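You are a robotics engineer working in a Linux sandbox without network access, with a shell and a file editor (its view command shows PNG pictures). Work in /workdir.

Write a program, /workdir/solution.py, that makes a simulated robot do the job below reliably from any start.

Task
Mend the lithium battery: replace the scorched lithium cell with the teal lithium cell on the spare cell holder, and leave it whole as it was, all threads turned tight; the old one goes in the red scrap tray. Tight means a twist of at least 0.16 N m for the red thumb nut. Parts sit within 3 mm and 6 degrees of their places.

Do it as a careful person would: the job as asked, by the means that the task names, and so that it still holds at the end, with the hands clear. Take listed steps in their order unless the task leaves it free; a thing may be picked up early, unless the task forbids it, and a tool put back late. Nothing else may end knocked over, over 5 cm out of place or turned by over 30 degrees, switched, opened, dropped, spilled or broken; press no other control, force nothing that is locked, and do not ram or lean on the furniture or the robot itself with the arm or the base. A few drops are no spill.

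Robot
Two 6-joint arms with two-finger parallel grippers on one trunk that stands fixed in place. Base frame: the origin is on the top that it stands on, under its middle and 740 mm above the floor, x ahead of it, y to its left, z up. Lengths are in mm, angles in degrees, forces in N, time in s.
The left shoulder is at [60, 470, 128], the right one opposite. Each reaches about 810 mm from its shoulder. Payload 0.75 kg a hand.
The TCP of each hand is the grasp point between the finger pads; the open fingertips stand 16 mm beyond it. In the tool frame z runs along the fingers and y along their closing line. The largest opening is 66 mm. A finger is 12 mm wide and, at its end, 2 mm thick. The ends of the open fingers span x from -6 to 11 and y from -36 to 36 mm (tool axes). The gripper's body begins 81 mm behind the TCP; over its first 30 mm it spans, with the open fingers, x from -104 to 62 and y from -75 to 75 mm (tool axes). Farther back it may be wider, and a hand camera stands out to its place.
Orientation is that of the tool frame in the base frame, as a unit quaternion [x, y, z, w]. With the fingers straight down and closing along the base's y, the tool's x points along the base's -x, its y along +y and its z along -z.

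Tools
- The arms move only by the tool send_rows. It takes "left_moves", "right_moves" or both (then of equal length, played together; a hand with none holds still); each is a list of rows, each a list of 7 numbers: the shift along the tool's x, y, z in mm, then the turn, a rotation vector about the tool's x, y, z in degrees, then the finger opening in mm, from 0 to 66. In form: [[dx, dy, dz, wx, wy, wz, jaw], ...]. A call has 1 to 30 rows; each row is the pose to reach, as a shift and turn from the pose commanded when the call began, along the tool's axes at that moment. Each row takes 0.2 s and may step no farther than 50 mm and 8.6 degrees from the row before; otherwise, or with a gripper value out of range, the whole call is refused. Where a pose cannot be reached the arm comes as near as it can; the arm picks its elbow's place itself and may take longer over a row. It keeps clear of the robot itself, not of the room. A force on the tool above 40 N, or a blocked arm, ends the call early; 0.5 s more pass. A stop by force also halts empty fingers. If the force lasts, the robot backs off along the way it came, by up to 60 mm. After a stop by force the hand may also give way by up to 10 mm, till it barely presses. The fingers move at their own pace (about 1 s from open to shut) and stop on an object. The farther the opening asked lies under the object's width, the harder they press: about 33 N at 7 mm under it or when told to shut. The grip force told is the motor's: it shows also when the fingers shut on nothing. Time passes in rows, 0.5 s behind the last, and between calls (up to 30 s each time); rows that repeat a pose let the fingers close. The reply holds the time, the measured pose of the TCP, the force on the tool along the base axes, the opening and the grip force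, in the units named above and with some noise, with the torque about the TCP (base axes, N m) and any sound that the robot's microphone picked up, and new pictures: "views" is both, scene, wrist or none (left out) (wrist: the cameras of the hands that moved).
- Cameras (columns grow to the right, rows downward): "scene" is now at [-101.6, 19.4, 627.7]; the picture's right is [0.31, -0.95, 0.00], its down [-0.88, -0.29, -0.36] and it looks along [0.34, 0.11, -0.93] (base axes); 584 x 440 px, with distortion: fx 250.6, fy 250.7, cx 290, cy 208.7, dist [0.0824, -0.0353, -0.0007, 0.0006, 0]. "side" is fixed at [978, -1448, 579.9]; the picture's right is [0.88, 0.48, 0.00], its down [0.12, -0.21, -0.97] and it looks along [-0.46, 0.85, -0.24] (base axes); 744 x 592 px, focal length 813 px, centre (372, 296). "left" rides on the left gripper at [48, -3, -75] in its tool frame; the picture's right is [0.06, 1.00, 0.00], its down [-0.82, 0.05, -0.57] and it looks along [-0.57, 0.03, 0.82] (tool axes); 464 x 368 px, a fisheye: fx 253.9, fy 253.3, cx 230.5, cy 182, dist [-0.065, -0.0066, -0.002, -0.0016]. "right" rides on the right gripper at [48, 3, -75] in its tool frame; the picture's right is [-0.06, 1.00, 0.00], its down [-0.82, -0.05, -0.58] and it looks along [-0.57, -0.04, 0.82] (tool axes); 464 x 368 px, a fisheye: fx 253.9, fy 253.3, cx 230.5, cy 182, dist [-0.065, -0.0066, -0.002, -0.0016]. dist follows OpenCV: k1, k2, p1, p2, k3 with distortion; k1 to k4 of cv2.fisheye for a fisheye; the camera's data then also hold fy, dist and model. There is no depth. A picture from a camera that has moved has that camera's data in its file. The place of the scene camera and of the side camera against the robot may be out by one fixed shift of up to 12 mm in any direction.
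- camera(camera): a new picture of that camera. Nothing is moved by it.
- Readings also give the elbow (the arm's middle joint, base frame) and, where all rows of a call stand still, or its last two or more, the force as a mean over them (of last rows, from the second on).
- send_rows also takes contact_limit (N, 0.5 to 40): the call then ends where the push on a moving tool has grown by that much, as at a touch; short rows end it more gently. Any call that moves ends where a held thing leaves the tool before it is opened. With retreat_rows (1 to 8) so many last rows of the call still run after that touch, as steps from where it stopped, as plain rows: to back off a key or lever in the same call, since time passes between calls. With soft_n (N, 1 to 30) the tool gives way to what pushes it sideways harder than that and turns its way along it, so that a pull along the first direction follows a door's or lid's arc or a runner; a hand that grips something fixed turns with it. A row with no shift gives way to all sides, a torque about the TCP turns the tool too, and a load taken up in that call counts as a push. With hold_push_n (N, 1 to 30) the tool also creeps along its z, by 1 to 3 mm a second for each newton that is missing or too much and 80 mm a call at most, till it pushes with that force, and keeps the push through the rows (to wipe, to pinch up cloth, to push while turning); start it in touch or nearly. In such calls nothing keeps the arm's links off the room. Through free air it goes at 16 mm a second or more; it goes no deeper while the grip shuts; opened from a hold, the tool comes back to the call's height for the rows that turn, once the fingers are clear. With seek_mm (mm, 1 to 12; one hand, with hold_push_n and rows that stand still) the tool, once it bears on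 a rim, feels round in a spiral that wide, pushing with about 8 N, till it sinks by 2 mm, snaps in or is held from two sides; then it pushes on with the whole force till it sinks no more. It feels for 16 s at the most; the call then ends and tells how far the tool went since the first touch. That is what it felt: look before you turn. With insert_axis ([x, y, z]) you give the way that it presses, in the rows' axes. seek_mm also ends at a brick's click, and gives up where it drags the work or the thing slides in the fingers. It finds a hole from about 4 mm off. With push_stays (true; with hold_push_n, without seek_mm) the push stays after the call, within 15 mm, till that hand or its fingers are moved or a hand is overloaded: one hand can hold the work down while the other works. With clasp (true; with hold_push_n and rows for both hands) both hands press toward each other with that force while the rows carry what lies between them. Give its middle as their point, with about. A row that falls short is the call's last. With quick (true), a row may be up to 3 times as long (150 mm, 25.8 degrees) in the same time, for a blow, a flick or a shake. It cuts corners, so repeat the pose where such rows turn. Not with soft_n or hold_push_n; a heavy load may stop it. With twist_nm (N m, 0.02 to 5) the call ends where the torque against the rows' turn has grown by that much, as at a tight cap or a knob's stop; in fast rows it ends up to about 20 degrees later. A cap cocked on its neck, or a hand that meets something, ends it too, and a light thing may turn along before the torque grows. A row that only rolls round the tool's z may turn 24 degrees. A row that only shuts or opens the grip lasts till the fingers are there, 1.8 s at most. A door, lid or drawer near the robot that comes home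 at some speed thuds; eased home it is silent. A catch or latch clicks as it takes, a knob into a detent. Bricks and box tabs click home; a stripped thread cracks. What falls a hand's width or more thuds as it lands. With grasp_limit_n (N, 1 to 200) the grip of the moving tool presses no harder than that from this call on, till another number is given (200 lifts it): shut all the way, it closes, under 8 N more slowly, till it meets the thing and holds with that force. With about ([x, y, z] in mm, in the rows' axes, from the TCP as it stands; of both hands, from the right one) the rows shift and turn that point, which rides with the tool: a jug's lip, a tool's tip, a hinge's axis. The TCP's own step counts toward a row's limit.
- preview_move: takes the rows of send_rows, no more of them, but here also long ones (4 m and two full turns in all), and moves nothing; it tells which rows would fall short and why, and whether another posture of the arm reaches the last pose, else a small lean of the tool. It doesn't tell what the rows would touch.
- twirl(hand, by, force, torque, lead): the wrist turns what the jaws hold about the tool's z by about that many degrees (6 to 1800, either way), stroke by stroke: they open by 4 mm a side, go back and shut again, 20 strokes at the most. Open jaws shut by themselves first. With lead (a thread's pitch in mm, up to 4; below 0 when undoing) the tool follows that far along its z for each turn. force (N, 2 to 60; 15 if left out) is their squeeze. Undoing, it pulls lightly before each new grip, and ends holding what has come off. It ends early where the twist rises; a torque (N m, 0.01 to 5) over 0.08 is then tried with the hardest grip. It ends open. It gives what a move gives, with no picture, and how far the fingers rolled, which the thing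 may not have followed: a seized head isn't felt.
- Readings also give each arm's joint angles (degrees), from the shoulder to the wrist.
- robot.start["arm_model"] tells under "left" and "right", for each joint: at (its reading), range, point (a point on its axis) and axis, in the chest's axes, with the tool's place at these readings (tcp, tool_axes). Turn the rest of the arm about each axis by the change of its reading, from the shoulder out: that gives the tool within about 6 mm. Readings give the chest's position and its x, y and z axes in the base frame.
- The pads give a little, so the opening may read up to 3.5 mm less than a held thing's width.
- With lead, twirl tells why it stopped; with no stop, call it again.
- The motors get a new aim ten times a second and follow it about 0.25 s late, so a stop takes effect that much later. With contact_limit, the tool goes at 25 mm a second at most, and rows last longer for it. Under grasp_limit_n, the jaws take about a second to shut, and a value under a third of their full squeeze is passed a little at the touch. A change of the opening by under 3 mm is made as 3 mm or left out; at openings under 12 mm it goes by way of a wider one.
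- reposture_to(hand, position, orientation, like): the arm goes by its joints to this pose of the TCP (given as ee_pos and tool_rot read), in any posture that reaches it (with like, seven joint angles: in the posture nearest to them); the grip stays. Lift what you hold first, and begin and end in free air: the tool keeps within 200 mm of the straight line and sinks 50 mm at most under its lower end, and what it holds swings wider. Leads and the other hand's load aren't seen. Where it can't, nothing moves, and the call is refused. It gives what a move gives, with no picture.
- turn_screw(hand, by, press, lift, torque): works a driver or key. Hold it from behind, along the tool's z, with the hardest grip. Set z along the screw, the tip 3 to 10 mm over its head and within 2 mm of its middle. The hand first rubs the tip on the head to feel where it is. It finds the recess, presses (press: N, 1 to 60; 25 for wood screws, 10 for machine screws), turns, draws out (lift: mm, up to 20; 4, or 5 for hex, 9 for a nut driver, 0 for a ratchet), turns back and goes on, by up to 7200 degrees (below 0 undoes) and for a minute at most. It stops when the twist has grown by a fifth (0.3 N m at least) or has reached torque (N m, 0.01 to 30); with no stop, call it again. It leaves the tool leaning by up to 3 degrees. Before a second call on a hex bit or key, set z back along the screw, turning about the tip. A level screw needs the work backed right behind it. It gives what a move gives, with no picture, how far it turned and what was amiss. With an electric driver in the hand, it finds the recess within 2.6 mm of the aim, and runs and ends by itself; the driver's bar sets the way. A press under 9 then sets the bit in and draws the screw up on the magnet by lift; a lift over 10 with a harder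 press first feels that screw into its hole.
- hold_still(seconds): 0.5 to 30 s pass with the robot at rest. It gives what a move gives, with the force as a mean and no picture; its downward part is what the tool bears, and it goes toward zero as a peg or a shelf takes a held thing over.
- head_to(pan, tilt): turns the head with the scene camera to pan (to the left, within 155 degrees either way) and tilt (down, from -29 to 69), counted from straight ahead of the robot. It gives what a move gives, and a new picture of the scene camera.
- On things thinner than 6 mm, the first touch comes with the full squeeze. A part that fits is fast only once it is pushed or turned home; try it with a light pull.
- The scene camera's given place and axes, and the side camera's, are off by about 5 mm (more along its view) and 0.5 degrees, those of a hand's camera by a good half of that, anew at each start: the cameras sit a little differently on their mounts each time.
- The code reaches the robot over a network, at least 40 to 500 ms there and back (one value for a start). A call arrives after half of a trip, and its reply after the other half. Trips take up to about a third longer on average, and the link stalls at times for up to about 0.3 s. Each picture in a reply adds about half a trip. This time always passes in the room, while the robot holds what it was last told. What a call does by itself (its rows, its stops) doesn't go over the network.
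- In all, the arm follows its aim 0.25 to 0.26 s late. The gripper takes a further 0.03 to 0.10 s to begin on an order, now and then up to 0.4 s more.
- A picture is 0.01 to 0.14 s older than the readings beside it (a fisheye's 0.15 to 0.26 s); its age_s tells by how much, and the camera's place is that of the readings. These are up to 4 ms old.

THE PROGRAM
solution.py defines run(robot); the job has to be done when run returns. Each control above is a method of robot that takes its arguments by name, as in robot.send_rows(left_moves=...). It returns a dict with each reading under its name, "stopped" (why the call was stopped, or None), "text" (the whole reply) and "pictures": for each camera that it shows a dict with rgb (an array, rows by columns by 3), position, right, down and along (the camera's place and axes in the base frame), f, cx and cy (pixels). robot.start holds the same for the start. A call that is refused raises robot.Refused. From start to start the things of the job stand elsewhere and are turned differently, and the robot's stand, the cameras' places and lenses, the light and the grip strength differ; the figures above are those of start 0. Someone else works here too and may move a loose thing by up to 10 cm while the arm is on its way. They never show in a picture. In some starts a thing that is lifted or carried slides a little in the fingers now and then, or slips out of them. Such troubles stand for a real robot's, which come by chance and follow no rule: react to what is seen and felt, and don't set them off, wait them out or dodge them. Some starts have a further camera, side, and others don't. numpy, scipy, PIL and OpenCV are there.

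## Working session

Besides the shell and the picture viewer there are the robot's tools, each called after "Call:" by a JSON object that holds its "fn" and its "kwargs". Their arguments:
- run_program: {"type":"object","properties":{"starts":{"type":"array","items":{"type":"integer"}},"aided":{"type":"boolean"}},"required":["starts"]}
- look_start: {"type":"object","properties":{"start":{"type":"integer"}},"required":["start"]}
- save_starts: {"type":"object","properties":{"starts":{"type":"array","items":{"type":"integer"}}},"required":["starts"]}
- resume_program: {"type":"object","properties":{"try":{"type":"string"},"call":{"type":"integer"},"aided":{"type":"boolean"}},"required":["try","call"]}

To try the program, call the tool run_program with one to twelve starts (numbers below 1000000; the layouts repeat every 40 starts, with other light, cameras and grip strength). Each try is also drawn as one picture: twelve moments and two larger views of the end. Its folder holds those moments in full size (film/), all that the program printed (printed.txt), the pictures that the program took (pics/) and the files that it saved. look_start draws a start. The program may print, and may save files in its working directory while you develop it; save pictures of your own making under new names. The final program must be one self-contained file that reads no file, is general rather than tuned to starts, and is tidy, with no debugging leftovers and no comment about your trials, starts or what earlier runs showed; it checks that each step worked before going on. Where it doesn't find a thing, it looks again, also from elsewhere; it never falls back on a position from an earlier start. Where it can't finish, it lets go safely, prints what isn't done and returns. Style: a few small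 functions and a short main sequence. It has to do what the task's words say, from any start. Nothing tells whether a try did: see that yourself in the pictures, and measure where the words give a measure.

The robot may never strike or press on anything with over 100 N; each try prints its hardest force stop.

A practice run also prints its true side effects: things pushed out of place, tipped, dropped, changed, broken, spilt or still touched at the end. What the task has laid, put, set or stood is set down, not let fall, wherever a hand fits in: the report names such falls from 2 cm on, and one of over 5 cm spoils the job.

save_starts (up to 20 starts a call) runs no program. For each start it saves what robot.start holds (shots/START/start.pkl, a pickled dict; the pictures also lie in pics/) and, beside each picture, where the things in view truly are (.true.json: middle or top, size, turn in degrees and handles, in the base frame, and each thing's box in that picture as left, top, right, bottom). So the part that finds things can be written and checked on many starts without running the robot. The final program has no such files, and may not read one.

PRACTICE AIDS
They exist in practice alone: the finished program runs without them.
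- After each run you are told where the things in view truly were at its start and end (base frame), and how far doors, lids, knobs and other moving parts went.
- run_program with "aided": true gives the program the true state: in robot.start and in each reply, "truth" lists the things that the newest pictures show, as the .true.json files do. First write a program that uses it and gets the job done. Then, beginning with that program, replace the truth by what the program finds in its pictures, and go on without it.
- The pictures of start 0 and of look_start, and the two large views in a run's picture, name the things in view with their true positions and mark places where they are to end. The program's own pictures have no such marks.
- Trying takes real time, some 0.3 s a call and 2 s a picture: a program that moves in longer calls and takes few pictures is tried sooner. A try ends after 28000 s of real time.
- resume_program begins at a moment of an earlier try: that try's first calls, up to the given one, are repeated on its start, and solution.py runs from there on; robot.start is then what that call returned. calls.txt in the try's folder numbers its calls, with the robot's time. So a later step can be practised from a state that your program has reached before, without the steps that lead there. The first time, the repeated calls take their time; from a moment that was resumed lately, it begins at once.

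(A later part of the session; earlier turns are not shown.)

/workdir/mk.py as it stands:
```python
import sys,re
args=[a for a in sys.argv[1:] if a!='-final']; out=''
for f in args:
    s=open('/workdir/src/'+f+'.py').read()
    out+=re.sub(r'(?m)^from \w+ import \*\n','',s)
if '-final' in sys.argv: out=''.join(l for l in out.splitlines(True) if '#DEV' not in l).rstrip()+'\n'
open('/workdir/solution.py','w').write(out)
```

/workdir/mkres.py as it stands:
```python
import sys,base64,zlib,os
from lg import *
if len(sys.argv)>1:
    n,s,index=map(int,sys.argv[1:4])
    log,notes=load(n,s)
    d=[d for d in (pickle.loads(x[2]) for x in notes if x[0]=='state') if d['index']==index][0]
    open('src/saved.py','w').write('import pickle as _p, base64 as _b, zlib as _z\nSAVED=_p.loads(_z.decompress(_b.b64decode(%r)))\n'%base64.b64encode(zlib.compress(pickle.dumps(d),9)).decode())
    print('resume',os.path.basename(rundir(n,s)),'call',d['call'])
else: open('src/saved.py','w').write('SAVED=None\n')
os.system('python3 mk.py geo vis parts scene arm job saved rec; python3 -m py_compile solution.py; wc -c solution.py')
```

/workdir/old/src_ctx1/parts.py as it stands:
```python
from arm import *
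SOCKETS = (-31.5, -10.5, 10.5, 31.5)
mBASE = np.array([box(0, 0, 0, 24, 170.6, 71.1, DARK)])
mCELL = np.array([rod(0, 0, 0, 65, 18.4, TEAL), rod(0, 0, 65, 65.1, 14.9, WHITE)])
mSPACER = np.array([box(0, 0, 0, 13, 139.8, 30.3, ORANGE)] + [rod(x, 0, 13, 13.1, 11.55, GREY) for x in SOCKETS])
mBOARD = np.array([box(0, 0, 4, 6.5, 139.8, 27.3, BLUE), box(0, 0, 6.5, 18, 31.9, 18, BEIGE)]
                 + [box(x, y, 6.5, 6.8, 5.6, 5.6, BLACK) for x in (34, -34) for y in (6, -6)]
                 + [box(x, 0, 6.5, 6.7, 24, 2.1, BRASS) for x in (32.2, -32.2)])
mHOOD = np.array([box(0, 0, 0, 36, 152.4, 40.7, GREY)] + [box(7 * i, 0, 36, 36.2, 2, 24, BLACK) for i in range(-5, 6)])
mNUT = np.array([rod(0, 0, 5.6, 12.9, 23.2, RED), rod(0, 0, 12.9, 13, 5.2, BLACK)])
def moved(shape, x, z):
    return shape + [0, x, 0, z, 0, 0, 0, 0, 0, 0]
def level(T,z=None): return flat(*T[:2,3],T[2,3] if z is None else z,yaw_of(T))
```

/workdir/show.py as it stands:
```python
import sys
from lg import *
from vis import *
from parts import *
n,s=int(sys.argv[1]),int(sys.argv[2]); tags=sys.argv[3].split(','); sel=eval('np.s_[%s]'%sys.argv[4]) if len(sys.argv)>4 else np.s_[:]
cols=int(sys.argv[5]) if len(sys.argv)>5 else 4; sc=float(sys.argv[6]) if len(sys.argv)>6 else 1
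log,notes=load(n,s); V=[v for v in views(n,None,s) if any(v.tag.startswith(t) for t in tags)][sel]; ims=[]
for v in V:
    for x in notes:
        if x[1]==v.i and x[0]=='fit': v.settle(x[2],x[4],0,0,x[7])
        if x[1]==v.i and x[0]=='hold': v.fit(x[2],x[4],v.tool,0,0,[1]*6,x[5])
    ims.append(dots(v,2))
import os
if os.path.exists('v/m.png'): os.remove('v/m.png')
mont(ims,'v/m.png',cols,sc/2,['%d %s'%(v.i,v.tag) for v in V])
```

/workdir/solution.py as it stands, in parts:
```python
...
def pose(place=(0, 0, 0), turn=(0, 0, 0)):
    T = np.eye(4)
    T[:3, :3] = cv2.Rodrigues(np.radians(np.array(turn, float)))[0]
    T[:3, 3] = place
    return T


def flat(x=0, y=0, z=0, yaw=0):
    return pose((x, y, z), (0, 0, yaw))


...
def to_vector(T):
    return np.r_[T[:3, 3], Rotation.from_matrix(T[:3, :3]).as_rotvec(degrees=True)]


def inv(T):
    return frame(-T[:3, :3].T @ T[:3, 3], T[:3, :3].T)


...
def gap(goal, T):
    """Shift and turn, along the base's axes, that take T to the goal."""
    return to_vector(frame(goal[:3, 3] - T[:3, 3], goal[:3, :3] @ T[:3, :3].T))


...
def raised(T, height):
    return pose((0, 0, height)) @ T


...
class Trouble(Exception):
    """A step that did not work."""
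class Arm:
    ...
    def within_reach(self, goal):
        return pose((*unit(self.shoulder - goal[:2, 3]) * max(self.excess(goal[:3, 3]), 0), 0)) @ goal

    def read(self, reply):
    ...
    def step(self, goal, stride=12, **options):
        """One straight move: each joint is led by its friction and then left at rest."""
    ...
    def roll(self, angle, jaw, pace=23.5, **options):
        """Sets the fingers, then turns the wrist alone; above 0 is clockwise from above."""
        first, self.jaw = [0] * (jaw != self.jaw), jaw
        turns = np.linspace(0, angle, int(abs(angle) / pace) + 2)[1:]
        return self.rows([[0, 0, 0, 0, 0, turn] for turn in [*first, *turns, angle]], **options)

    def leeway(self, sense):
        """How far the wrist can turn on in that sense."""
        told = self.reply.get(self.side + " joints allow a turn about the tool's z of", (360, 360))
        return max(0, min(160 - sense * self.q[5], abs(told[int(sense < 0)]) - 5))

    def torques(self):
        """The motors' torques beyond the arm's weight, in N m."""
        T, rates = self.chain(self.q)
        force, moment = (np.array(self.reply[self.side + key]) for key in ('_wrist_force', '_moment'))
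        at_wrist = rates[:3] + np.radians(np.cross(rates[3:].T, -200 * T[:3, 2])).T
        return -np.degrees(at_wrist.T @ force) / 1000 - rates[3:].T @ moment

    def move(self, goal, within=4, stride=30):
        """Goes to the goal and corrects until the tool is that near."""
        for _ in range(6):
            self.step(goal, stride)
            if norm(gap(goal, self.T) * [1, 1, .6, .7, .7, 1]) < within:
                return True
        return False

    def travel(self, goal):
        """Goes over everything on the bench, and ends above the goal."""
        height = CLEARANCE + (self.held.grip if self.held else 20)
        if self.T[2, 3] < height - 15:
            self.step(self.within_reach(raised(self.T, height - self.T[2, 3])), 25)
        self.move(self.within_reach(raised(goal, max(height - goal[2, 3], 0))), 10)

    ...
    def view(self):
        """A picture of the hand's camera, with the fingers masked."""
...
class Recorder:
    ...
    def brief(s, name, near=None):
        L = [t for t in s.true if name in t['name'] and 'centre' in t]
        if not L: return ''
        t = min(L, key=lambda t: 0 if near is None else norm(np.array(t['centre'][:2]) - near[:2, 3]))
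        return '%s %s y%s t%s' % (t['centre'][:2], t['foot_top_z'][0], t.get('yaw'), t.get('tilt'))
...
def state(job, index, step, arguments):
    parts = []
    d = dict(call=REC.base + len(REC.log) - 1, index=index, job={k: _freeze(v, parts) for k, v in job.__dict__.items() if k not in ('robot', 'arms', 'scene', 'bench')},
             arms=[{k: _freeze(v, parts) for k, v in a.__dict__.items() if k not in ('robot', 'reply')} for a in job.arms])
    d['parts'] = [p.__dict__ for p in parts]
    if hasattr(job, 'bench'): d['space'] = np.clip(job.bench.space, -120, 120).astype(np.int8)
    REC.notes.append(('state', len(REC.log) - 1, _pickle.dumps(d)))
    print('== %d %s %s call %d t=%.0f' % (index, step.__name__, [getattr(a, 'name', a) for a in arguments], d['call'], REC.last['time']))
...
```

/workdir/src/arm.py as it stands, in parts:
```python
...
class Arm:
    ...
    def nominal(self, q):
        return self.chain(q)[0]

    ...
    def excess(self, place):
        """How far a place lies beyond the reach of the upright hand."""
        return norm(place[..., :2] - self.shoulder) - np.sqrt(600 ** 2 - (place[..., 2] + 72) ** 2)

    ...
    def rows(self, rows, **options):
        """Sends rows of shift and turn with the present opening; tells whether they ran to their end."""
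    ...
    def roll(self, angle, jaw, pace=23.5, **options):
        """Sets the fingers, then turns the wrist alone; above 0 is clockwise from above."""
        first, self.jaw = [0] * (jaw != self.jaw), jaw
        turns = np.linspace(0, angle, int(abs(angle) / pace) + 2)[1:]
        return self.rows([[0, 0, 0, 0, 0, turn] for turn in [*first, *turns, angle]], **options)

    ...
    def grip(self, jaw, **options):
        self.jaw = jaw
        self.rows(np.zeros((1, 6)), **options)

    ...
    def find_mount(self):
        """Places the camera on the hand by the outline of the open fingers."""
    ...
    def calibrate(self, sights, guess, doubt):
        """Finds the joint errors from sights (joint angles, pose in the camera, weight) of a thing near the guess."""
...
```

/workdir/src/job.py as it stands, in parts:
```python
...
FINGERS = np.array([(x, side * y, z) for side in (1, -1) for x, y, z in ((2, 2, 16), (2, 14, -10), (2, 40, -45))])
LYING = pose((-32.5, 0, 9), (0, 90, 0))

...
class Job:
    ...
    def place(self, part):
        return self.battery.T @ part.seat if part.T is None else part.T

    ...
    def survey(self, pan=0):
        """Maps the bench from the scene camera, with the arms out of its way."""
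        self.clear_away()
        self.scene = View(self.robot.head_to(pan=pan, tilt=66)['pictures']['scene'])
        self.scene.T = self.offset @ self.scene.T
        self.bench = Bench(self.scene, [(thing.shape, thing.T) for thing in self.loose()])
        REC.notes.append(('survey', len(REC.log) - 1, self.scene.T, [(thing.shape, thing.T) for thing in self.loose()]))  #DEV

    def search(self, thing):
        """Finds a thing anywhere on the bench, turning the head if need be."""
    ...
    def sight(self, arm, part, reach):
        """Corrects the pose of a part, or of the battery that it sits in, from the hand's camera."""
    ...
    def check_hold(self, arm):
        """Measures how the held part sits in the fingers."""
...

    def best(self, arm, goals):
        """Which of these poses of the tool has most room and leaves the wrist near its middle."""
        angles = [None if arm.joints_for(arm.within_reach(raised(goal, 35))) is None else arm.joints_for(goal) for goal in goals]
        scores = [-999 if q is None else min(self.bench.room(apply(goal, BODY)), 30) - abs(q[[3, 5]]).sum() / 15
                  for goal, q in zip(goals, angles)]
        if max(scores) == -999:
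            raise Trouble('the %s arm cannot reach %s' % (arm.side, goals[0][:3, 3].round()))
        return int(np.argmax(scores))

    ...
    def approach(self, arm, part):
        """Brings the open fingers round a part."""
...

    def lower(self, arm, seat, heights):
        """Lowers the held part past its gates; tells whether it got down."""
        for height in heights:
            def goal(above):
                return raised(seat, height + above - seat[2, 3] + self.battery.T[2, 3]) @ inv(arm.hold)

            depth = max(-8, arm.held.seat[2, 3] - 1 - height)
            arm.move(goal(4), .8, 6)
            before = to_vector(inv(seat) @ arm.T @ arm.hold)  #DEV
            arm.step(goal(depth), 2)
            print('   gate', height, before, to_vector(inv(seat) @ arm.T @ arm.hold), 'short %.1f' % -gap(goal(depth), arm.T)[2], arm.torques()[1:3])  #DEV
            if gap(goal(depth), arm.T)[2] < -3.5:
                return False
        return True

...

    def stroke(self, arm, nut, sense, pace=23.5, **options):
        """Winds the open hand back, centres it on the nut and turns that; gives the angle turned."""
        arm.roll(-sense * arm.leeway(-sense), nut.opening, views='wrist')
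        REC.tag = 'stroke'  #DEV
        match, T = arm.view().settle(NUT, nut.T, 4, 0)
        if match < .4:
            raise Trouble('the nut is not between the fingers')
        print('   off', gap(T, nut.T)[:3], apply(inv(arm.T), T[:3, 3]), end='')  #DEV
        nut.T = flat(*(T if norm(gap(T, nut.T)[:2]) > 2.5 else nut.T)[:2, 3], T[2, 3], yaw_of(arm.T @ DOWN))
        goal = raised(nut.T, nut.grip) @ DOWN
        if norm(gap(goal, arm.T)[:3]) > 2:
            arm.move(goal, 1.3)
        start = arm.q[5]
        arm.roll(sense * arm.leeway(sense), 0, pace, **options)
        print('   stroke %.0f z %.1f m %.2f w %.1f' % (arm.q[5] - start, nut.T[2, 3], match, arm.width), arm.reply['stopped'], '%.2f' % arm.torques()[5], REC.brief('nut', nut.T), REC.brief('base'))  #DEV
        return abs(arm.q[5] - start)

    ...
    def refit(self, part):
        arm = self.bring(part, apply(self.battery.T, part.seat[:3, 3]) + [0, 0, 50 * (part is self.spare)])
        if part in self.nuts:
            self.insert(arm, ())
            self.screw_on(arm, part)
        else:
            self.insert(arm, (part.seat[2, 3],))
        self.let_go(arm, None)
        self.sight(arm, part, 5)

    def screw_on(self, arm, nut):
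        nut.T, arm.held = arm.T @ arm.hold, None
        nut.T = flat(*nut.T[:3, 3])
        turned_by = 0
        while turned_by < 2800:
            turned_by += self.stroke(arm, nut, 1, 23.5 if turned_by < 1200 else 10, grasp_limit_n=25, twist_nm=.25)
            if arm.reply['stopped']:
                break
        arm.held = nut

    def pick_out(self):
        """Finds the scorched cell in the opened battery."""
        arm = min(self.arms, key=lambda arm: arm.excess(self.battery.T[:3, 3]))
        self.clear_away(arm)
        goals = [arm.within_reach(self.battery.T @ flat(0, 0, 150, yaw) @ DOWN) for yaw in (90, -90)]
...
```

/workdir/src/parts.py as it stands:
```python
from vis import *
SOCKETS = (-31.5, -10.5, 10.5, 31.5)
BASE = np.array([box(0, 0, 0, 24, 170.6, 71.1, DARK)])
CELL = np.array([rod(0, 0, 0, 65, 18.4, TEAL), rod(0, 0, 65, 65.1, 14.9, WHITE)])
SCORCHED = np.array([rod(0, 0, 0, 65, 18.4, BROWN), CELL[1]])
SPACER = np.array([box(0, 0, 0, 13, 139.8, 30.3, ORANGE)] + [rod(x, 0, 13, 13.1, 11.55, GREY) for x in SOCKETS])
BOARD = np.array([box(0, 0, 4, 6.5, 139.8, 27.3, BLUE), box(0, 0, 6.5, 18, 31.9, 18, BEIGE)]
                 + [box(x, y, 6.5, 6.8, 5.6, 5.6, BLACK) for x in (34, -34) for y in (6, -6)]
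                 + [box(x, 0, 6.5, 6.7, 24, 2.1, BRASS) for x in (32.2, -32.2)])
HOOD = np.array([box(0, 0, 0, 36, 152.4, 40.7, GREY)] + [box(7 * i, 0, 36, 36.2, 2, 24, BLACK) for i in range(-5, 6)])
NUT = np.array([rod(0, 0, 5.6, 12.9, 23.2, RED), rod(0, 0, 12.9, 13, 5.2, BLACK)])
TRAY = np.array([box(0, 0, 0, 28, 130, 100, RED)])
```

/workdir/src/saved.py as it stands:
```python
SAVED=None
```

```bash
cd /workdir && python3 - <<'E'
import re
s=open('src/job.py').read()
old=s[s.index("    def lower(self"):s.index("    def stroke(self")]
new='''    def lower(self, arm, seat, bottom):
        """Lowers the held part past its gates to the bottom; tells whether it got there."""
        def goal(height):
            return raised(seat, height - arm.held.seat[2, 3]) @ inv(arm.hold)

        for gate in sorted({*arm.held.gates, bottom} - {START}, reverse=True):
            arm.move(goal(gate + 4), .8, 6)
            before = to_vector(inv(seat) @ arm.T @ arm.hold)  #DEV
            for _ in range(2):
                arm.step(goal(max(gate - 8, bottom - 1.2)), 2)
                print('   gate', gate, before, to_vector(inv(seat) @ arm.T @ arm.hold), 'over %.1f' % -gap(goal(max(gate - 8, bottom)), arm.T)[2], arm.torques()[1:3])  #DEV
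                if gap(goal(max(gate - 4, bottom + 2)), arm.T)[2] > 0:
                    break
            else:
                return False
        return True

    def insert(self, arm, bottom):
        """Brings the held part over the battery and down its guides until its foot is at the bottom."""
        part = arm.held

        def above(seat, height=114, aside=(0, 0, 0)):
            return self.battery.T @ seat @ pose(aside) @ pose((0, 0, height - seat[2, 3])) @ inv(arm.hold)

        seats = [part.seat @ flat(yaw=yaw) for yaw in (range(0, 360, 20) if part in self.nuts else (0, 180)[:1 + part.round])]
        part.seat = seats[self.best(arm, [above(seat, bottom) for seat in seats], -120 * (part in self.nuts))]
        asides = [(-30, 0, 0)] if part in self.nuts else [(0, side * (2 * part.shape[0, 5] + 6), 0) for side in (1, -1)]
        aside = asides[self.best(arm, [arm.within_reach(above(part.seat, 114, aside)) for aside in asides])]
        arm.travel(above(part.seat, 114, aside))
        self.sight(arm, self.battery, 25)
        for nudge in ((0, 0), (0, 0), (0, 1.3), (0, -1.3), (1.3, 0), (-1.3, 0)):
            arm.move(arm.within_reach(above(part.seat, 114, aside)), 3)
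            self.sight(arm, self.battery, 6)
            self.check_hold(arm)
            arm.move(arm.within_reach(above(part.seat)), 2)
            if self.lower(arm, self.battery.T @ part.seat @ flat(*nudge), bottom):
                return
            arm.step(arm.within_reach(raised(arm.T, 114 - (arm.T @ arm.hold)[2, 3])), 6)
            self.check_hold(arm)
        raise Trouble('the %s does not go into its place' % part.name)

'''
s=s.replace(old,new)
s=s.replace('''    def best(self, arm, goals):
        """Which of these poses of the tool has most room and leaves the wrist near its middle."""''','''    def best(self, arm, goals, roll=0):
        """Which of these poses of the tool has most room and leaves the wrist near this roll."""''')
s=s.replace("abs(q[[3, 5]]).sum() / 15","abs(q[[3, 5]] - [0, roll]).sum() / 15")
s=s.replace('''            self.insert(arm, ())
''','''            self.insert(arm, START)
''').replace("self.insert(arm, (part.seat[2, 3],))","self.insert(arm, part.seat[2, 3])")
s=s.replace("LYING = pose(","START = 100.3\nLYING = pose(")
open('src/job.py','w').write(s)
open('src/exp9.py','w').write('''
def screw_on(self, arm, nut):
    REC.tag='on post'; arm.view(); print(REC.brief('nut', arm.T), (arm.T@arm.hold)[:3,3], REC.brief('base'))
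    arm.roll(arm.leeway(1), 0, twist_nm=.25); arm.view(); print('first', arm.reply['stopped'], REC.brief('nut', arm.T), (arm.T@arm.hold)[:3,3], REC.brief('base'))
    nut.T, arm.held = arm.T @ arm.hold, None
    nut.T = flat(*nut.T[:3, 3])
    for i in range(4):
        self.stroke(arm, nut, 1, 23.5, grasp_limit_n=25, twist_nm=.25)
        print('call', REC.base+len(REC.log)-1)
    arm.held = nut
    state(self, 50, screw_on, [])
    raise Trouble('done')
Job.screw_on = screw_on
''')
s=open('mkres.py').read()
s=s.replace("arm job saved rec;","arm job saved %s rec;").replace("wc -c solution.py')","wc -c solution.py'%os.environ.get('X',''))")
open('mkres.py','w').write(s)
E
X=exp9 python3 mkres.py 17 76 12
```

```text
579305 solution.py
resume 017_start76 call 370
```

Call:
{"fn": "resume_program", "kwargs": {"try": "017_start76", "call": 370, "aided": true}}

```text
start 76: the program ran to its end; ended at 919 s after 50 calls; force stops 0; side effects: bp nut0 is still touched; picture: runs/018_start76/film.png
truly, at the start (base frame, mm): battery base middle [200.0, -38.0, 52.0], turned -69.0 degrees; teal lithium cell middle [189.0, -8.0, 41.0], turned -69.0 degrees; teal lithium cell middle [197.0, -28.0, 41.0], turned -69.0 degrees; teal lithium cell middle [212.0, -288.0, 33.0], turned 92.0 degrees; teal lithium cell middle [212.0, -67.0, 41.0], turned -69.0 degrees; grey battery hood middle [200.0, -38.0, 78.0], turned -69.0 degrees; red thumb nut middle [179.0, 18.0, 102.0], turned -69.0 degrees; red thumb nut middle [222.0, -94.0, 102.0], turned -69.0 degrees; scorched lithium cell middle [204.0, -48.0, 41.0], turned -69.0 degrees; red scrap tray top [251.0, 167.0, 4.0], turned -86.0 degrees; battery leaflet middle [460.0, -123.0, 133.0], turned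 -84.0 degrees; red scrap tray middle [251.0, 167.0, 14.0], turned -86.0 degrees; spare cell holder middle [261.0, -262.0, 11.0], turned -92.0 degrees; yellow polishing cloth middle [423.0, 310.0, 18.0], its own corners [[497.0, 290.0, 1.0], [512.0, 374.0, 7.0], [339.0, 287.0, 1.0], [414.0, 184.0, 1.0]], 29% lying open
truly, at the end (base frame, mm): battery base middle [199.0, -36.0, 52.0], turned -70.0 degrees; teal lithium cell middle [188.0, -6.0, 41.0], turned -70.0 degrees; teal lithium cell middle [195.0, -26.0, 41.0], turned -73.0 degrees; teal lithium cell middle [209.0, -65.0, 41.0], turned -70.0 degrees; orange cell spacer middle [268.0, -9.0, 7.0], turned -54.0 degrees; blue contact board middle [199.0, -35.0, 82.0], turned -70.0 degrees; grey battery hood middle [199.0, -35.0, 77.0], turned -70.0 degrees; red thumb nut middle [178.0, 21.0, 104.0], turned -149.0 degrees; red thumb nut middle [94.0, -238.0, 7.0], turned -154.0 degrees; scorched lithium cell middle [239.0, 159.0, 13.0], turned -152.0 degrees; red scrap tray top [251.0, 167.0, 4.0], turned -86.0 degrees; red scrap tray middle [251.0, 167.0, 14.0], turned -86.0 degrees; battery leaflet middle [460.0, -123.0, 133.0], turned -84.0 degrees; spare cell holder middle [261.0, -262.0, 11.0], turned -92.0 degrees; yellow polishing cloth middle [423.0, 310.0, 18.0], its own corners [[497.0, 290.0, 1.0], [512.0, 374.0, 7.0], [339.0, 287.0, 1.0], [414.0, 184.0, 1.0]], 29% lying open
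== 12 refit ['nut'] call 370 t=809
   sight nut 25 nut [-1.2  0.5 -0.3 -0. ] 1.00
   sight nut 5 nut [ 1.2 -0.3 -0.4  0. ] 0.96
   hold nut [ -1.2   0.2 -17.3   0.1   1.2  -0.2] 0.98 22.7
   sight battery 25 battery [-1.1 -0.8 -0.8  1.5] 0.94
   sight battery 6 battery [ 0.  -0.1 -0.   0.1] 0.91
   hold nut [ -0.3   0.2 -18.2   0.1   1.1  -0.2] 0.68 22.7
   gate 104 [-0.8 -0.1 12.7 -0.   0.1  0.1] [-1.6 -1.7  7.6 -0.4  0.4  0. ] over 3.3 [0.4 1. ]
   gate 104 [-0.8 -0.1 12.7 -0.   0.1  0.1] [-1.6 -1.8  7.5 -0.9  0.8  0. ] over 3.2 [0.4 2.8]
   hold nut [  0.4   0.3 -18.7   0.1  -0.5  -0.2] 0.60 22.7
   sight battery 6 battery [ 0.3  0.3  0.1 -0. ] 0.93
   hold nut [  0.8   0.3 -19.    0.2  -1.6  -0.2] 0.64 22.7
   gate 104 [-0.1 -0.1 12.6 -0.3  0.2  0.1] [-0.5 -0.9  6.3 -0.4  0.2  0.2] over 2.0 [0.  0.4]
[177.0, 18.0] 103.0 y-32.0 t3 [182.7  19.8 101.4] [199.0, -37.0] 0.0 y-69.0 t0
first None [179.0, 18.0] 102.0 y42.0 t4 [182.4  20.  101.3] [199.0, -37.0] 0.0 y-69.0 t0
   off [ 0.1 -0.5 -0.5] [-0.4  0.1 19.3]   stroke 319 z 100.7 m 0.71 w 22.7 None 0.06 [178.0, 19.0] 100.0 y49.0 t0 [199.0, -37.0] 0.0 y-69.0 t0
call 413
   off [-0.  -0.1 -0.7] [-0.6  0.4 19.8]   stroke 319 z 100.1 m 0.69 w 22.9 None 0.07 [178.0, 20.0] 100.0 y86.0 t0 [199.0, -37.0] 0.0 y-70.0 t0
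call 415
   off [-0.3  0.3 -1. ] [-0.7  0.3 20.2]   stroke 318 z 99.1 m 0.69 w 22.4 None 0.05 [178.0, 20.0] 99.0 y130.0 t0 [199.0, -37.0] 0.0 y-70.0 t0
call 417
   off [-0.2  0.4 -0.3] [-0.4  0.4 20.7]   stroke 320 z 98.8 m 0.65 w 23.0 None 0.08 [178.0, 20.0] 98.0 y171.0 t0 [199.0, -36.0] 0.0 y-70.0 t0
call 420
== 50 screw_on [] call 420 t=919
Traceback (most recent call last):
  File "solution.py", line 1075, in run
    _run(REC)
    ~~~~^^^^^
  File "solution.py", line 1002, in run
    step(*arguments)
    ~~~~^^^^^^^^^^^^
  File "solution.py", line 937, in refit
    self.screw_on(arm, part)
    ~~~~~~~~~~~~~^^^^^^^^^^^
  File "solution.py", line 1016, in screw_on
    raise Trouble('done')
<run_path>.Trouble: done
```

```bash
cd /workdir && python3 show.py 18 76 "hold,on post,stroke" "0:9" 3 1.3
```

```text
(no output)
```

View /workdir/v/m.png

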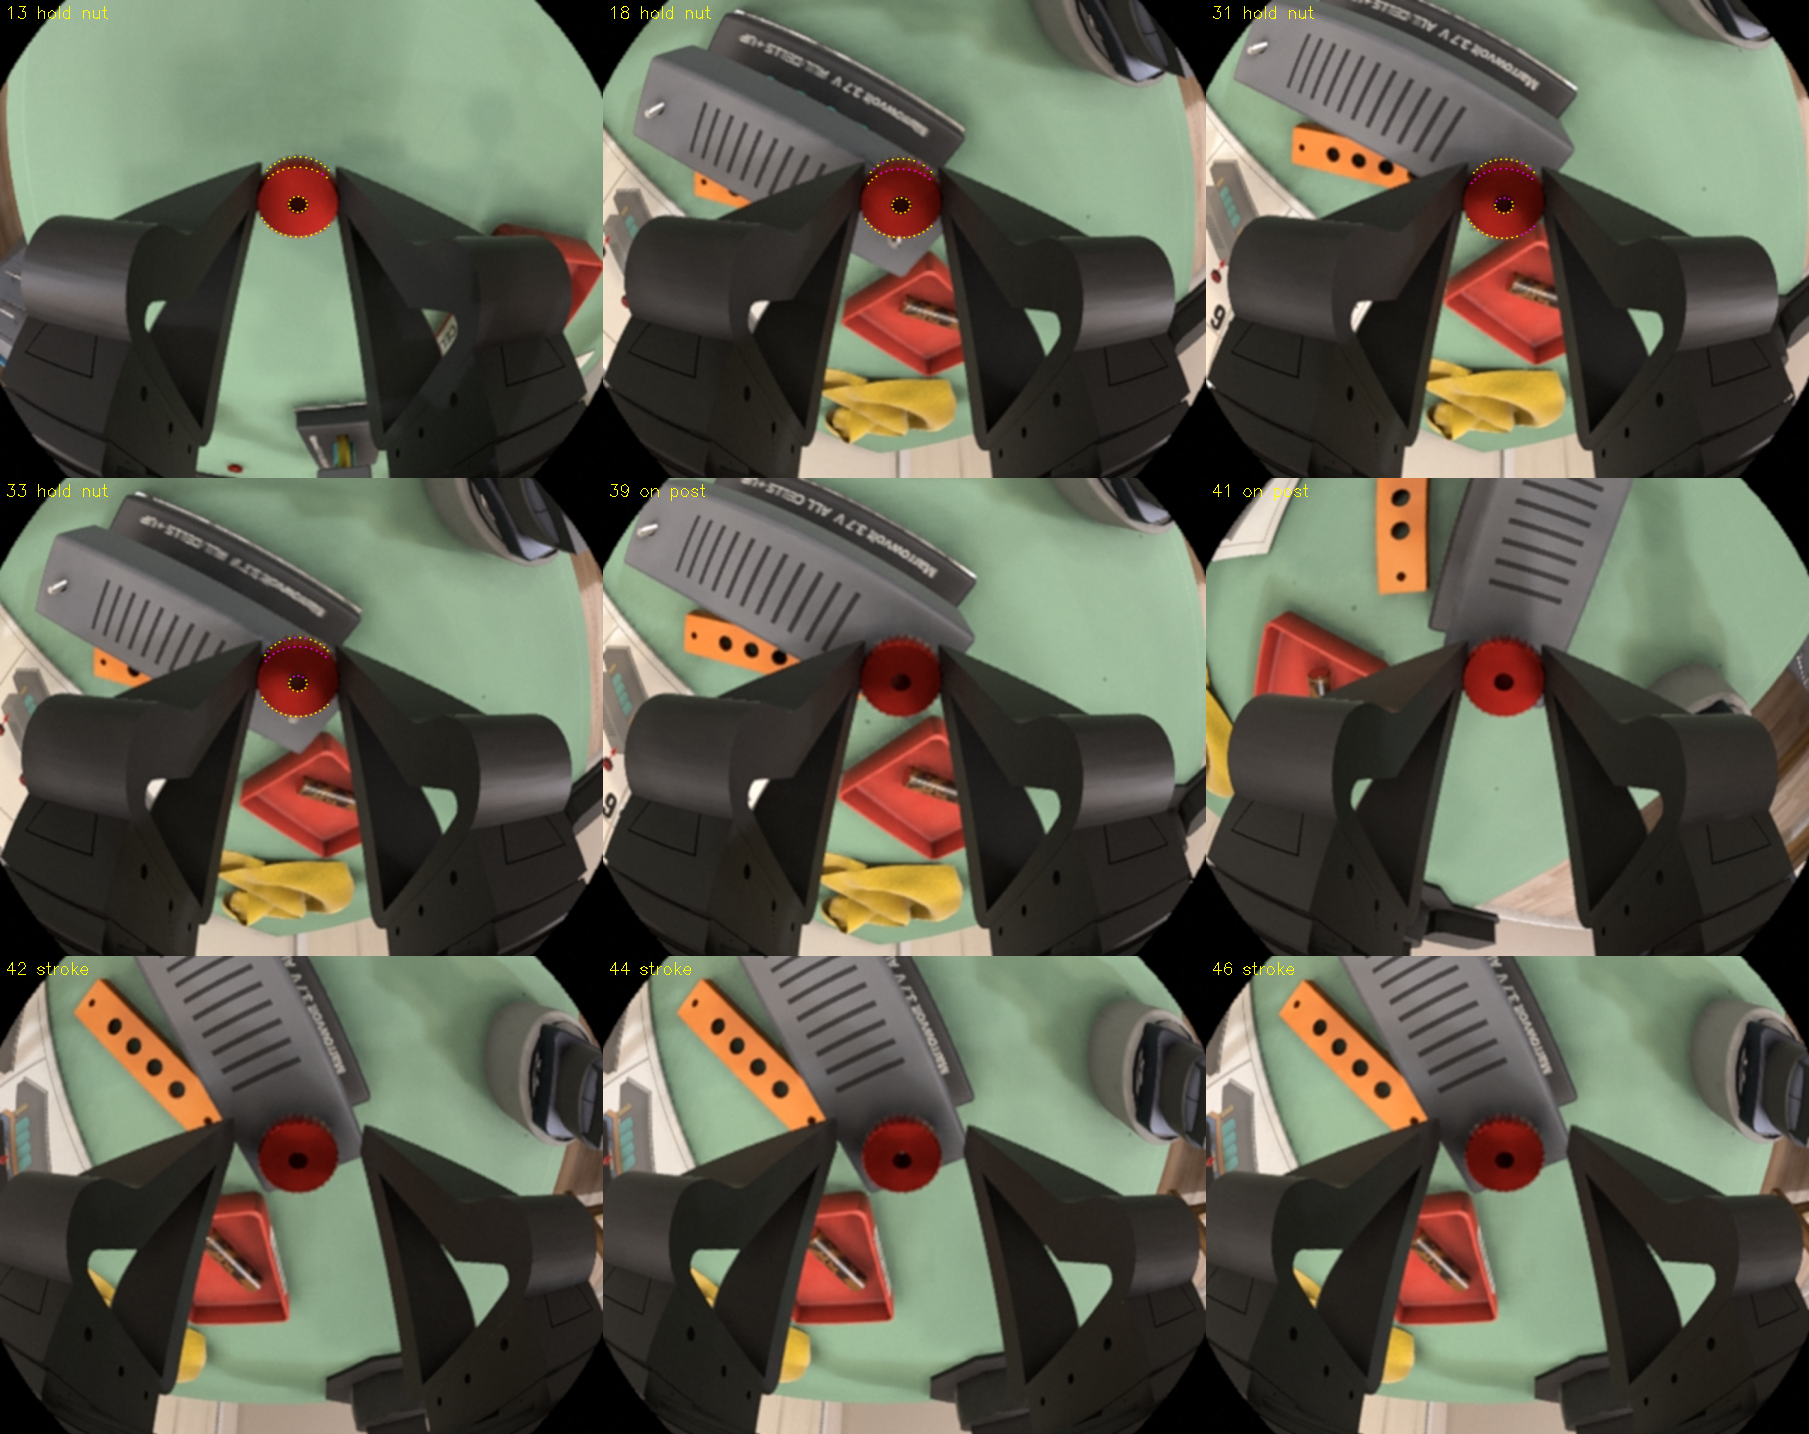

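```bash
cd /workdir && cat > src/exp9.py <<'E'

def tight(job):
    arm=[a for a in job.arms if a.held][0]; nut=arm.held; arm.held=None
    for i in range(8):
        job.stroke(arm, nut, 1, 10, grasp_limit_n=25, twist_nm=.15)
        if arm.reply['stopped']: break
    print(arm.reply['text'])
    print('call', REC.base+len(REC.log)-1)
    for i in range(10):
        arm.rows([[0,0,0,0,0,4]]*3, views='wrist')
        print('q5 %.1f cmd %.1f'%(arm.q[5], to_vector(inv(arm.nominal(arm.q))@arm.command)[5]), '%.3f'%arm.torques()[5], arm.reply[arm.side+'_moment'], REC.brief('nut', nut.T), REC.brief('base'))
    arm.grip(45); arm.step(raised(arm.T,40))
def steps(job): return [(tight,job)]*51
E
X=exp9 python3 mkres.py 18 76 50
```

```text
579364 solution.py
resume 018_start76 call 420
```

Call:
{"fn": "resume_program", "kwargs": {"try": "018_start76", "call": 420, "aided": true}}

```text
start 76: the program ran to its end; ended at 925 s after 3 calls; force stops 0; side effects: none; picture: runs/019_start76/film.png
truly, at the start (base frame, mm): battery base middle [200.0, -38.0, 52.0], turned -69.0 degrees; teal lithium cell middle [189.0, -8.0, 41.0], turned -69.0 degrees; teal lithium cell middle [197.0, -28.0, 41.0], turned -69.0 degrees; teal lithium cell middle [212.0, -288.0, 33.0], turned 92.0 degrees; teal lithium cell middle [212.0, -67.0, 41.0], turned -69.0 degrees; grey battery hood middle [200.0, -38.0, 78.0], turned -69.0 degrees; red thumb nut middle [179.0, 18.0, 102.0], turned -69.0 degrees; red thumb nut middle [222.0, -94.0, 102.0], turned -69.0 degrees; scorched lithium cell middle [204.0, -48.0, 41.0], turned -69.0 degrees; red scrap tray top [251.0, 167.0, 4.0], turned -86.0 degrees; battery leaflet middle [460.0, -123.0, 133.0], turned -84.0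 degrees; red scrap tray middle [251.0, 167.0, 14.0], turned -86.0 degrees; spare cell holder middle [261.0, -262.0, 11.0], turned -92.0 degrees; yellow polishing cloth middle [423.0, 310.0, 18.0], its own corners [[497.0, 290.0, 1.0], [512.0, 374.0, 7.0], [339.0, 287.0, 1.0], [414.0, 184.0, 1.0]], 29% lying open
truly, at the end (base frame, mm): battery base middle [199.0, -36.0, 52.0], turned -70.0 degrees; teal lithium cell middle [188.0, -6.0, 41.0], turned -70.0 degrees; teal lithium cell middle [195.0, -26.0, 41.0], turned -73.0 degrees; teal lithium cell middle [202.0, -46.0, 41.0], turned 166.0 degrees; teal lithium cell middle [209.0, -65.0, 41.0], turned -70.0 degrees; orange cell spacer middle [268.0, -9.0, 7.0], turned -54.0 degrees; grey battery hood middle [199.0, -35.0, 77.0], turned -70.0 degrees; red thumb nut middle [178.0, 21.0, 104.0], turned -149.0 degrees; red thumb nut middle [94.0, -238.0, 7.0], turned -154.0 degrees; scorched lithium cell middle [239.0, 159.0, 13.0], turned -152.0 degrees; red scrap tray top [251.0, 167.0, 4.0], turned -86.0 degrees; red scrap tray middle [251.0, 167.0, 14.0], turned -86.0 degrees; battery leaflet middle [460.0, -123.0, 133.0], turned -84.0 degrees; spare cell holder middle [261.0, -262.0, 11.0], turned -92.0 degrees; yellow polishing cloth middle [423.0, 310.0, 18.0], its own corners [[497.0, 290.0, 1.0], [512.0, 374.0, 7.0], [339.0, 287.0, 1.0], [414.0, 184.0, 1.0]], 29% lying open
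== 50 tight [<<run_path>.Job object at 0x7f45367b57f0>] call 420 t=919
   off [ 0.4  1.5 -0.8] [-1.1  0.2 21.1]   ~~~~~~~~^^^^^^^^^^^^^^^^^^^^^^^^^^^^^^^^^^^^^^^^^^^^^^^
  File "solution.py", line 541, in roll
    return self.rows([[0, 0, 0, 0, 0, turn] for turn in [*first, *turns, angle]], **options)
           ~~~~~~~~~^^^^^^^^^^^^^^^^^^^^^^^^^^^^^^^^^^^^^^^^^^^^^^^^^^^^^^^^^^^^^^^^^^^^^^^^
  File "solution.py", line 527, in rows
    self.read(self.robot.send_rows(**{self.side + '_moves': [[*map(float, row), float(self.jaw)] for row in rows]}, **options))
              ~~~~~~~~~~~~~~~~~~~~^^^^^^^^^^^^^^^^^^^^^^^^^^^^^^^^^^^^^^^^^^^^^^^^^^^^^^^^^^^^^^^^^^^^^^^^^^^^^^^^^^^^^^^^^^^^
  File "solution.py", line 1037, in call
    rep = getattr(s.r, name)(**k)
           ~~~~~~~~~~~~^^
Refused: the rows must be a list of 1 to 30 entries
```

```bash
cd /workdir && python3 - <<'E'
s=open('src/arm.py').read()
s=s.replace("""        turns = np.linspace(0, angle, int(abs(angle) / pace) + 2)[1:]
        return self.rows([[0, 0, 0, 0, 0, turn] for turn in [*first, *turns, angle]], **options)""","""        turns = np.linspace(0, angle, int(abs(angle) / pace) + 2)[1:29]
        return self.rows([[0, 0, 0, 0, 0, turn] for turn in [*first, *turns, turns[-1]]], **options)""")
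open('src/arm.py','w').write(s)
E
X=exp9 python3 mkres.py 18 76 50
```

```text
579370 solution.py
resume 018_start76 call 420
```

Call:
{"fn": "resume_program", "kwargs": {"try": "018_start76", "call": 420, "aided": true}}

```text
start 76: the program ran to its end; ended at 1037 s after 31 calls; force stops 0; side effects: none; picture: runs/020_start76/film.png
truly, at the start (base frame, mm): battery base middle [200.0, -38.0, 52.0], turned -69.0 degrees; teal lithium cell middle [189.0, -8.0, 41.0], turned -69.0 degrees; teal lithium cell middle [197.0, -28.0, 41.0], turned -69.0 degrees; teal lithium cell middle [212.0, -288.0, 33.0], turned 92.0 degrees; teal lithium cell middle [212.0, -67.0, 41.0], turned -69.0 degrees; grey battery hood middle [200.0, -38.0, 78.0], turned -69.0 degrees; red thumb nut middle [179.0, 18.0, 102.0], turned -69.0 degrees; red thumb nut middle [222.0, -94.0, 102.0], turned -69.0 degrees; scorched lithium cell middle [204.0, -48.0, 41.0], turned -69.0 degrees; red scrap tray top [251.0, 167.0, 4.0], turned -86.0 degrees; battery leaflet middle [460.0, -123.0, 133.0], turned -84.0 degrees; red scrap tray middle [251.0, 167.0, 14.0], turned -86.0 degrees; spare cell holder middle [261.0, -262.0, 11.0], turned -92.0 degrees; yellow polishing cloth middle [423.0, 310.0, 18.0], its own corners [[497.0, 290.0, 1.0], [512.0, 374.0, 7.0], [339.0, 287.0, 1.0], [414.0, 184.0, 1.0]], 29% lying open
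truly, at the end (base frame, mm): battery base middle [197.0, -38.0, 52.0], turned -72.0 degrees; orange cell spacer middle [268.0, -9.0, 7.0], turned -54.0 degrees; grey battery hood middle [197.0, -39.0, 82.0], turned -72.0 degrees; red thumb nut middle [178.0, 19.0, 99.0], turned 139.0 degrees; red thumb nut middle [94.0, -238.0, 7.0], turned -154.0 degrees; scorched lithium cell middle [239.0, 159.0, 13.0], turned -152.0 degrees; red scrap tray top [251.0, 167.0, 4.0], turned -86.0 degrees; red scrap tray middle [251.0, 167.0, 14.0], turned -86.0 degrees; battery leaflet middle [460.0, -123.0, 133.0], turned -84.0 degrees; spare cell holder middle [261.0, -262.0, 11.0], turned -92.0 degrees; yellow polishing cloth middle [423.0, 310.0, 18.0], its own corners [[497.0, 290.0, 1.0], [512.0, 374.0, 7.0], [339.0, 287.0, 1.0], [414.0, 184.0, 1.0]], 29% lying open

   off [-1.4  0.6 -0.3] [-0.8  3.  20.6]   stroke 279 z 96.9 m 0.69 w 22.4 None 0.03 [176.0, 21.0] 96.0 y116.0 t0 [196.0, -36.0] 0.0 y-71.0 t0
   off [-0.9 -0.1 -0.7] [ 0.4  1.4 19.8]   stroke 279 z 96.2 m 0.72 w 22.9 None 0.03 [177.0, 20.0] 95.0 y-154.0 t0 [196.0, -37.0] 0.0 y-71.0 t0
   off [-0.7  0.5 -0.8] [-0.3  1.8 20.5]   stroke 272 z 95.4 m 0.65 w 22.7 None 0.08 [177.0, 20.0] 95.0 y-72.0 t0 [196.0, -37.0] 0.0 y-71.0 t0
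   off [-0.1 -0.9 -0.6] [ 0.4  1.1 19.5]   stroke 279 z 94.7 m 0.66 w 22.7 None 0.09 [178.0, 19.0] 94.0 y16.0 t0 [197.0, -38.0] 0.0 y-71.0 t0
   off [-0.1 -0.5 -0.5] [ 1.1  0.2 19.9]   stroke 279 z 94.2 m 0.68 w 22.4 None 0.01 [178.0, 19.0] 93.0 y97.0 t0 [197.0, -38.0] 0.0 y-72.0 t0
time: 1020.2
left_ee_pos: [176.4, 15.4, 109.6]
left_tool_rot: [0.99, -0.141, 0.015, -0.002]
left_wrist_force: [-3.4, 13.4, -1.8]
left_moment: [-0.28, -0.13, 0.0]
left_width: 22.4
left_grip_force: 21.9
left_joint angles: [76.3, 23.9, 0.0, 79.3, -1.7, 76.4, -119.5]
left_elbow: [102.1, 298.9, 378.0]
right_ee_pos: [220.6, -379.2, 331.2]
right_tool_rot: [-0.172, 0.985, 0.002, -0.007]
right_wrist_force: [0.4, -0.1, -0.1]
right_moment: [0.02, -0.05, 0.0]
right_width: 59.0
right_grip_force: 0.0
right_joint angles: [29.1, -28.6, 0.0, 96.9, 0.4, 112.5, 9.4]
right_elbow: [-20.1, -514.1, 420.1]
left joints allow a turn about the tool's z of: [50.0, -290.0]
chest position: [0.0, -0.0, 127.9]
chest axes: [[1.0, 0.0, 0.0], [0.0, 1.0, 0.0], [0.0, 0.0, 1.0]]
head pan, tilt: [0.0, 66.1]
call 439
q5 123.4 cmd 0.2 0.033 [-0.44, 0.02, 0.02] [178.0, 19.0] 93.0 y175.0 t0 [197.0, -37.0] 0.0 y-72.0 t0
q5 127.4 cmd 0.2 0.074 [0.19, 0.19, 0.08] [178.0, 20.0] 93.0 y171.0 t0 [197.0, -37.0] 0.0 y-72.0 t0
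q5 131.3 cmd 0.3 0.128 [0.39, 0.18, 0.14] [178.0, 20.0] 93.0 y167.0 t0 [197.0, -37.0] 0.0 y-72.0 t0
q5 135.2 cmd 0.4 0.099 [0.02, 0.16, 0.1] [178.0, 19.0] 93.0 y163.0 t0 [197.0, -37.0] 0.0 y-72.0 t0
q5 139.5 cmd 0.1 0.058 [0.07, 0.04, 0.06] [178.0, 19.0] 93.0 y159.0 t0 [197.0, -37.0] 0.0 y-72.0 t0
q5 143.4 cmd 0.2 0.093 [0.22, 0.12, 0.1] [178.0, 19.0] 93.0 y155.0 t0 [197.0, -37.0] 0.0 y-72.0 t0
q5 147.2 cmd 0.4 0.063 [0.23, 0.19, 0.07] [178.0, 19.0] 93.0 y151.0 t0 [197.0, -37.0] 0.0 y-72.0 t0
q5 151.1 cmd 0.4 0.073 [0.2, 0.21, 0.08] [178.0, 19.0] 93.0 y147.0 t0 [197.0, -38.0] 0.0 y-72.0 t0
q5 155.4 cmd 0.1 0.085 [0.47, 0.14, 0.1] [178.0, 19.0] 93.0 y143.0 t0 [197.0, -38.0] 0.0 y-72.0 t0
q5 159.3 cmd 0.2 0.098 [0.4, 0.29, 0.11] [178.0, 19.0] 93.0 y139.0 t0 [197.0, -38.0] 0.0 y-72.0 t0
```

```bash
cd /workdir && cat > src/exp9.py <<'E'

def tight(job):
    job.search(job.battery)
    arm=min(job.arms,key=lambda arm: arm.excess(job.battery.T[:3, 3])); arm.find_mount(); job.calibrate(arm,20); job.survey()
    nut=job.nuts[0]; job.approach(arm,nut); nut.T=job.place(nut)
    def tell(): print('q5 %.1f cmd %.1f'%(arm.q[5], to_vector(inv(arm.nominal(arm.q))@arm.command)[5]), '%.3f'%arm.torques()[5], arm.reply[arm.side+'_moment'][2], REC.brief('nut', nut.T), REC.brief('base'))
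    arm.roll(100-arm.q[5],nut.opening,views='wrist'); tell(); arm.grip(0,grasp_limit_n=25)
    for i in range(10):
        arm.rows([[0,0,0,0,0,-4]]*3, views='wrist'); tell()
    arm.roll(-200,0); 
    state(job, 50, tight, [])
    job.stroke(arm, nut, 1, 10, grasp_limit_n=25, twist_nm=.15)
    arm.view(); tell()
    for i in range(8):
        arm.rows([[0,0,0,0,0,3]]*3, views='wrist'); tell()
    arm.grip(45); arm.step(raised(arm.T,40))
def steps(job): return [(tight,job)]
E
X=exp9 python3 mkres.py
```

```text
55334 solution.py
```

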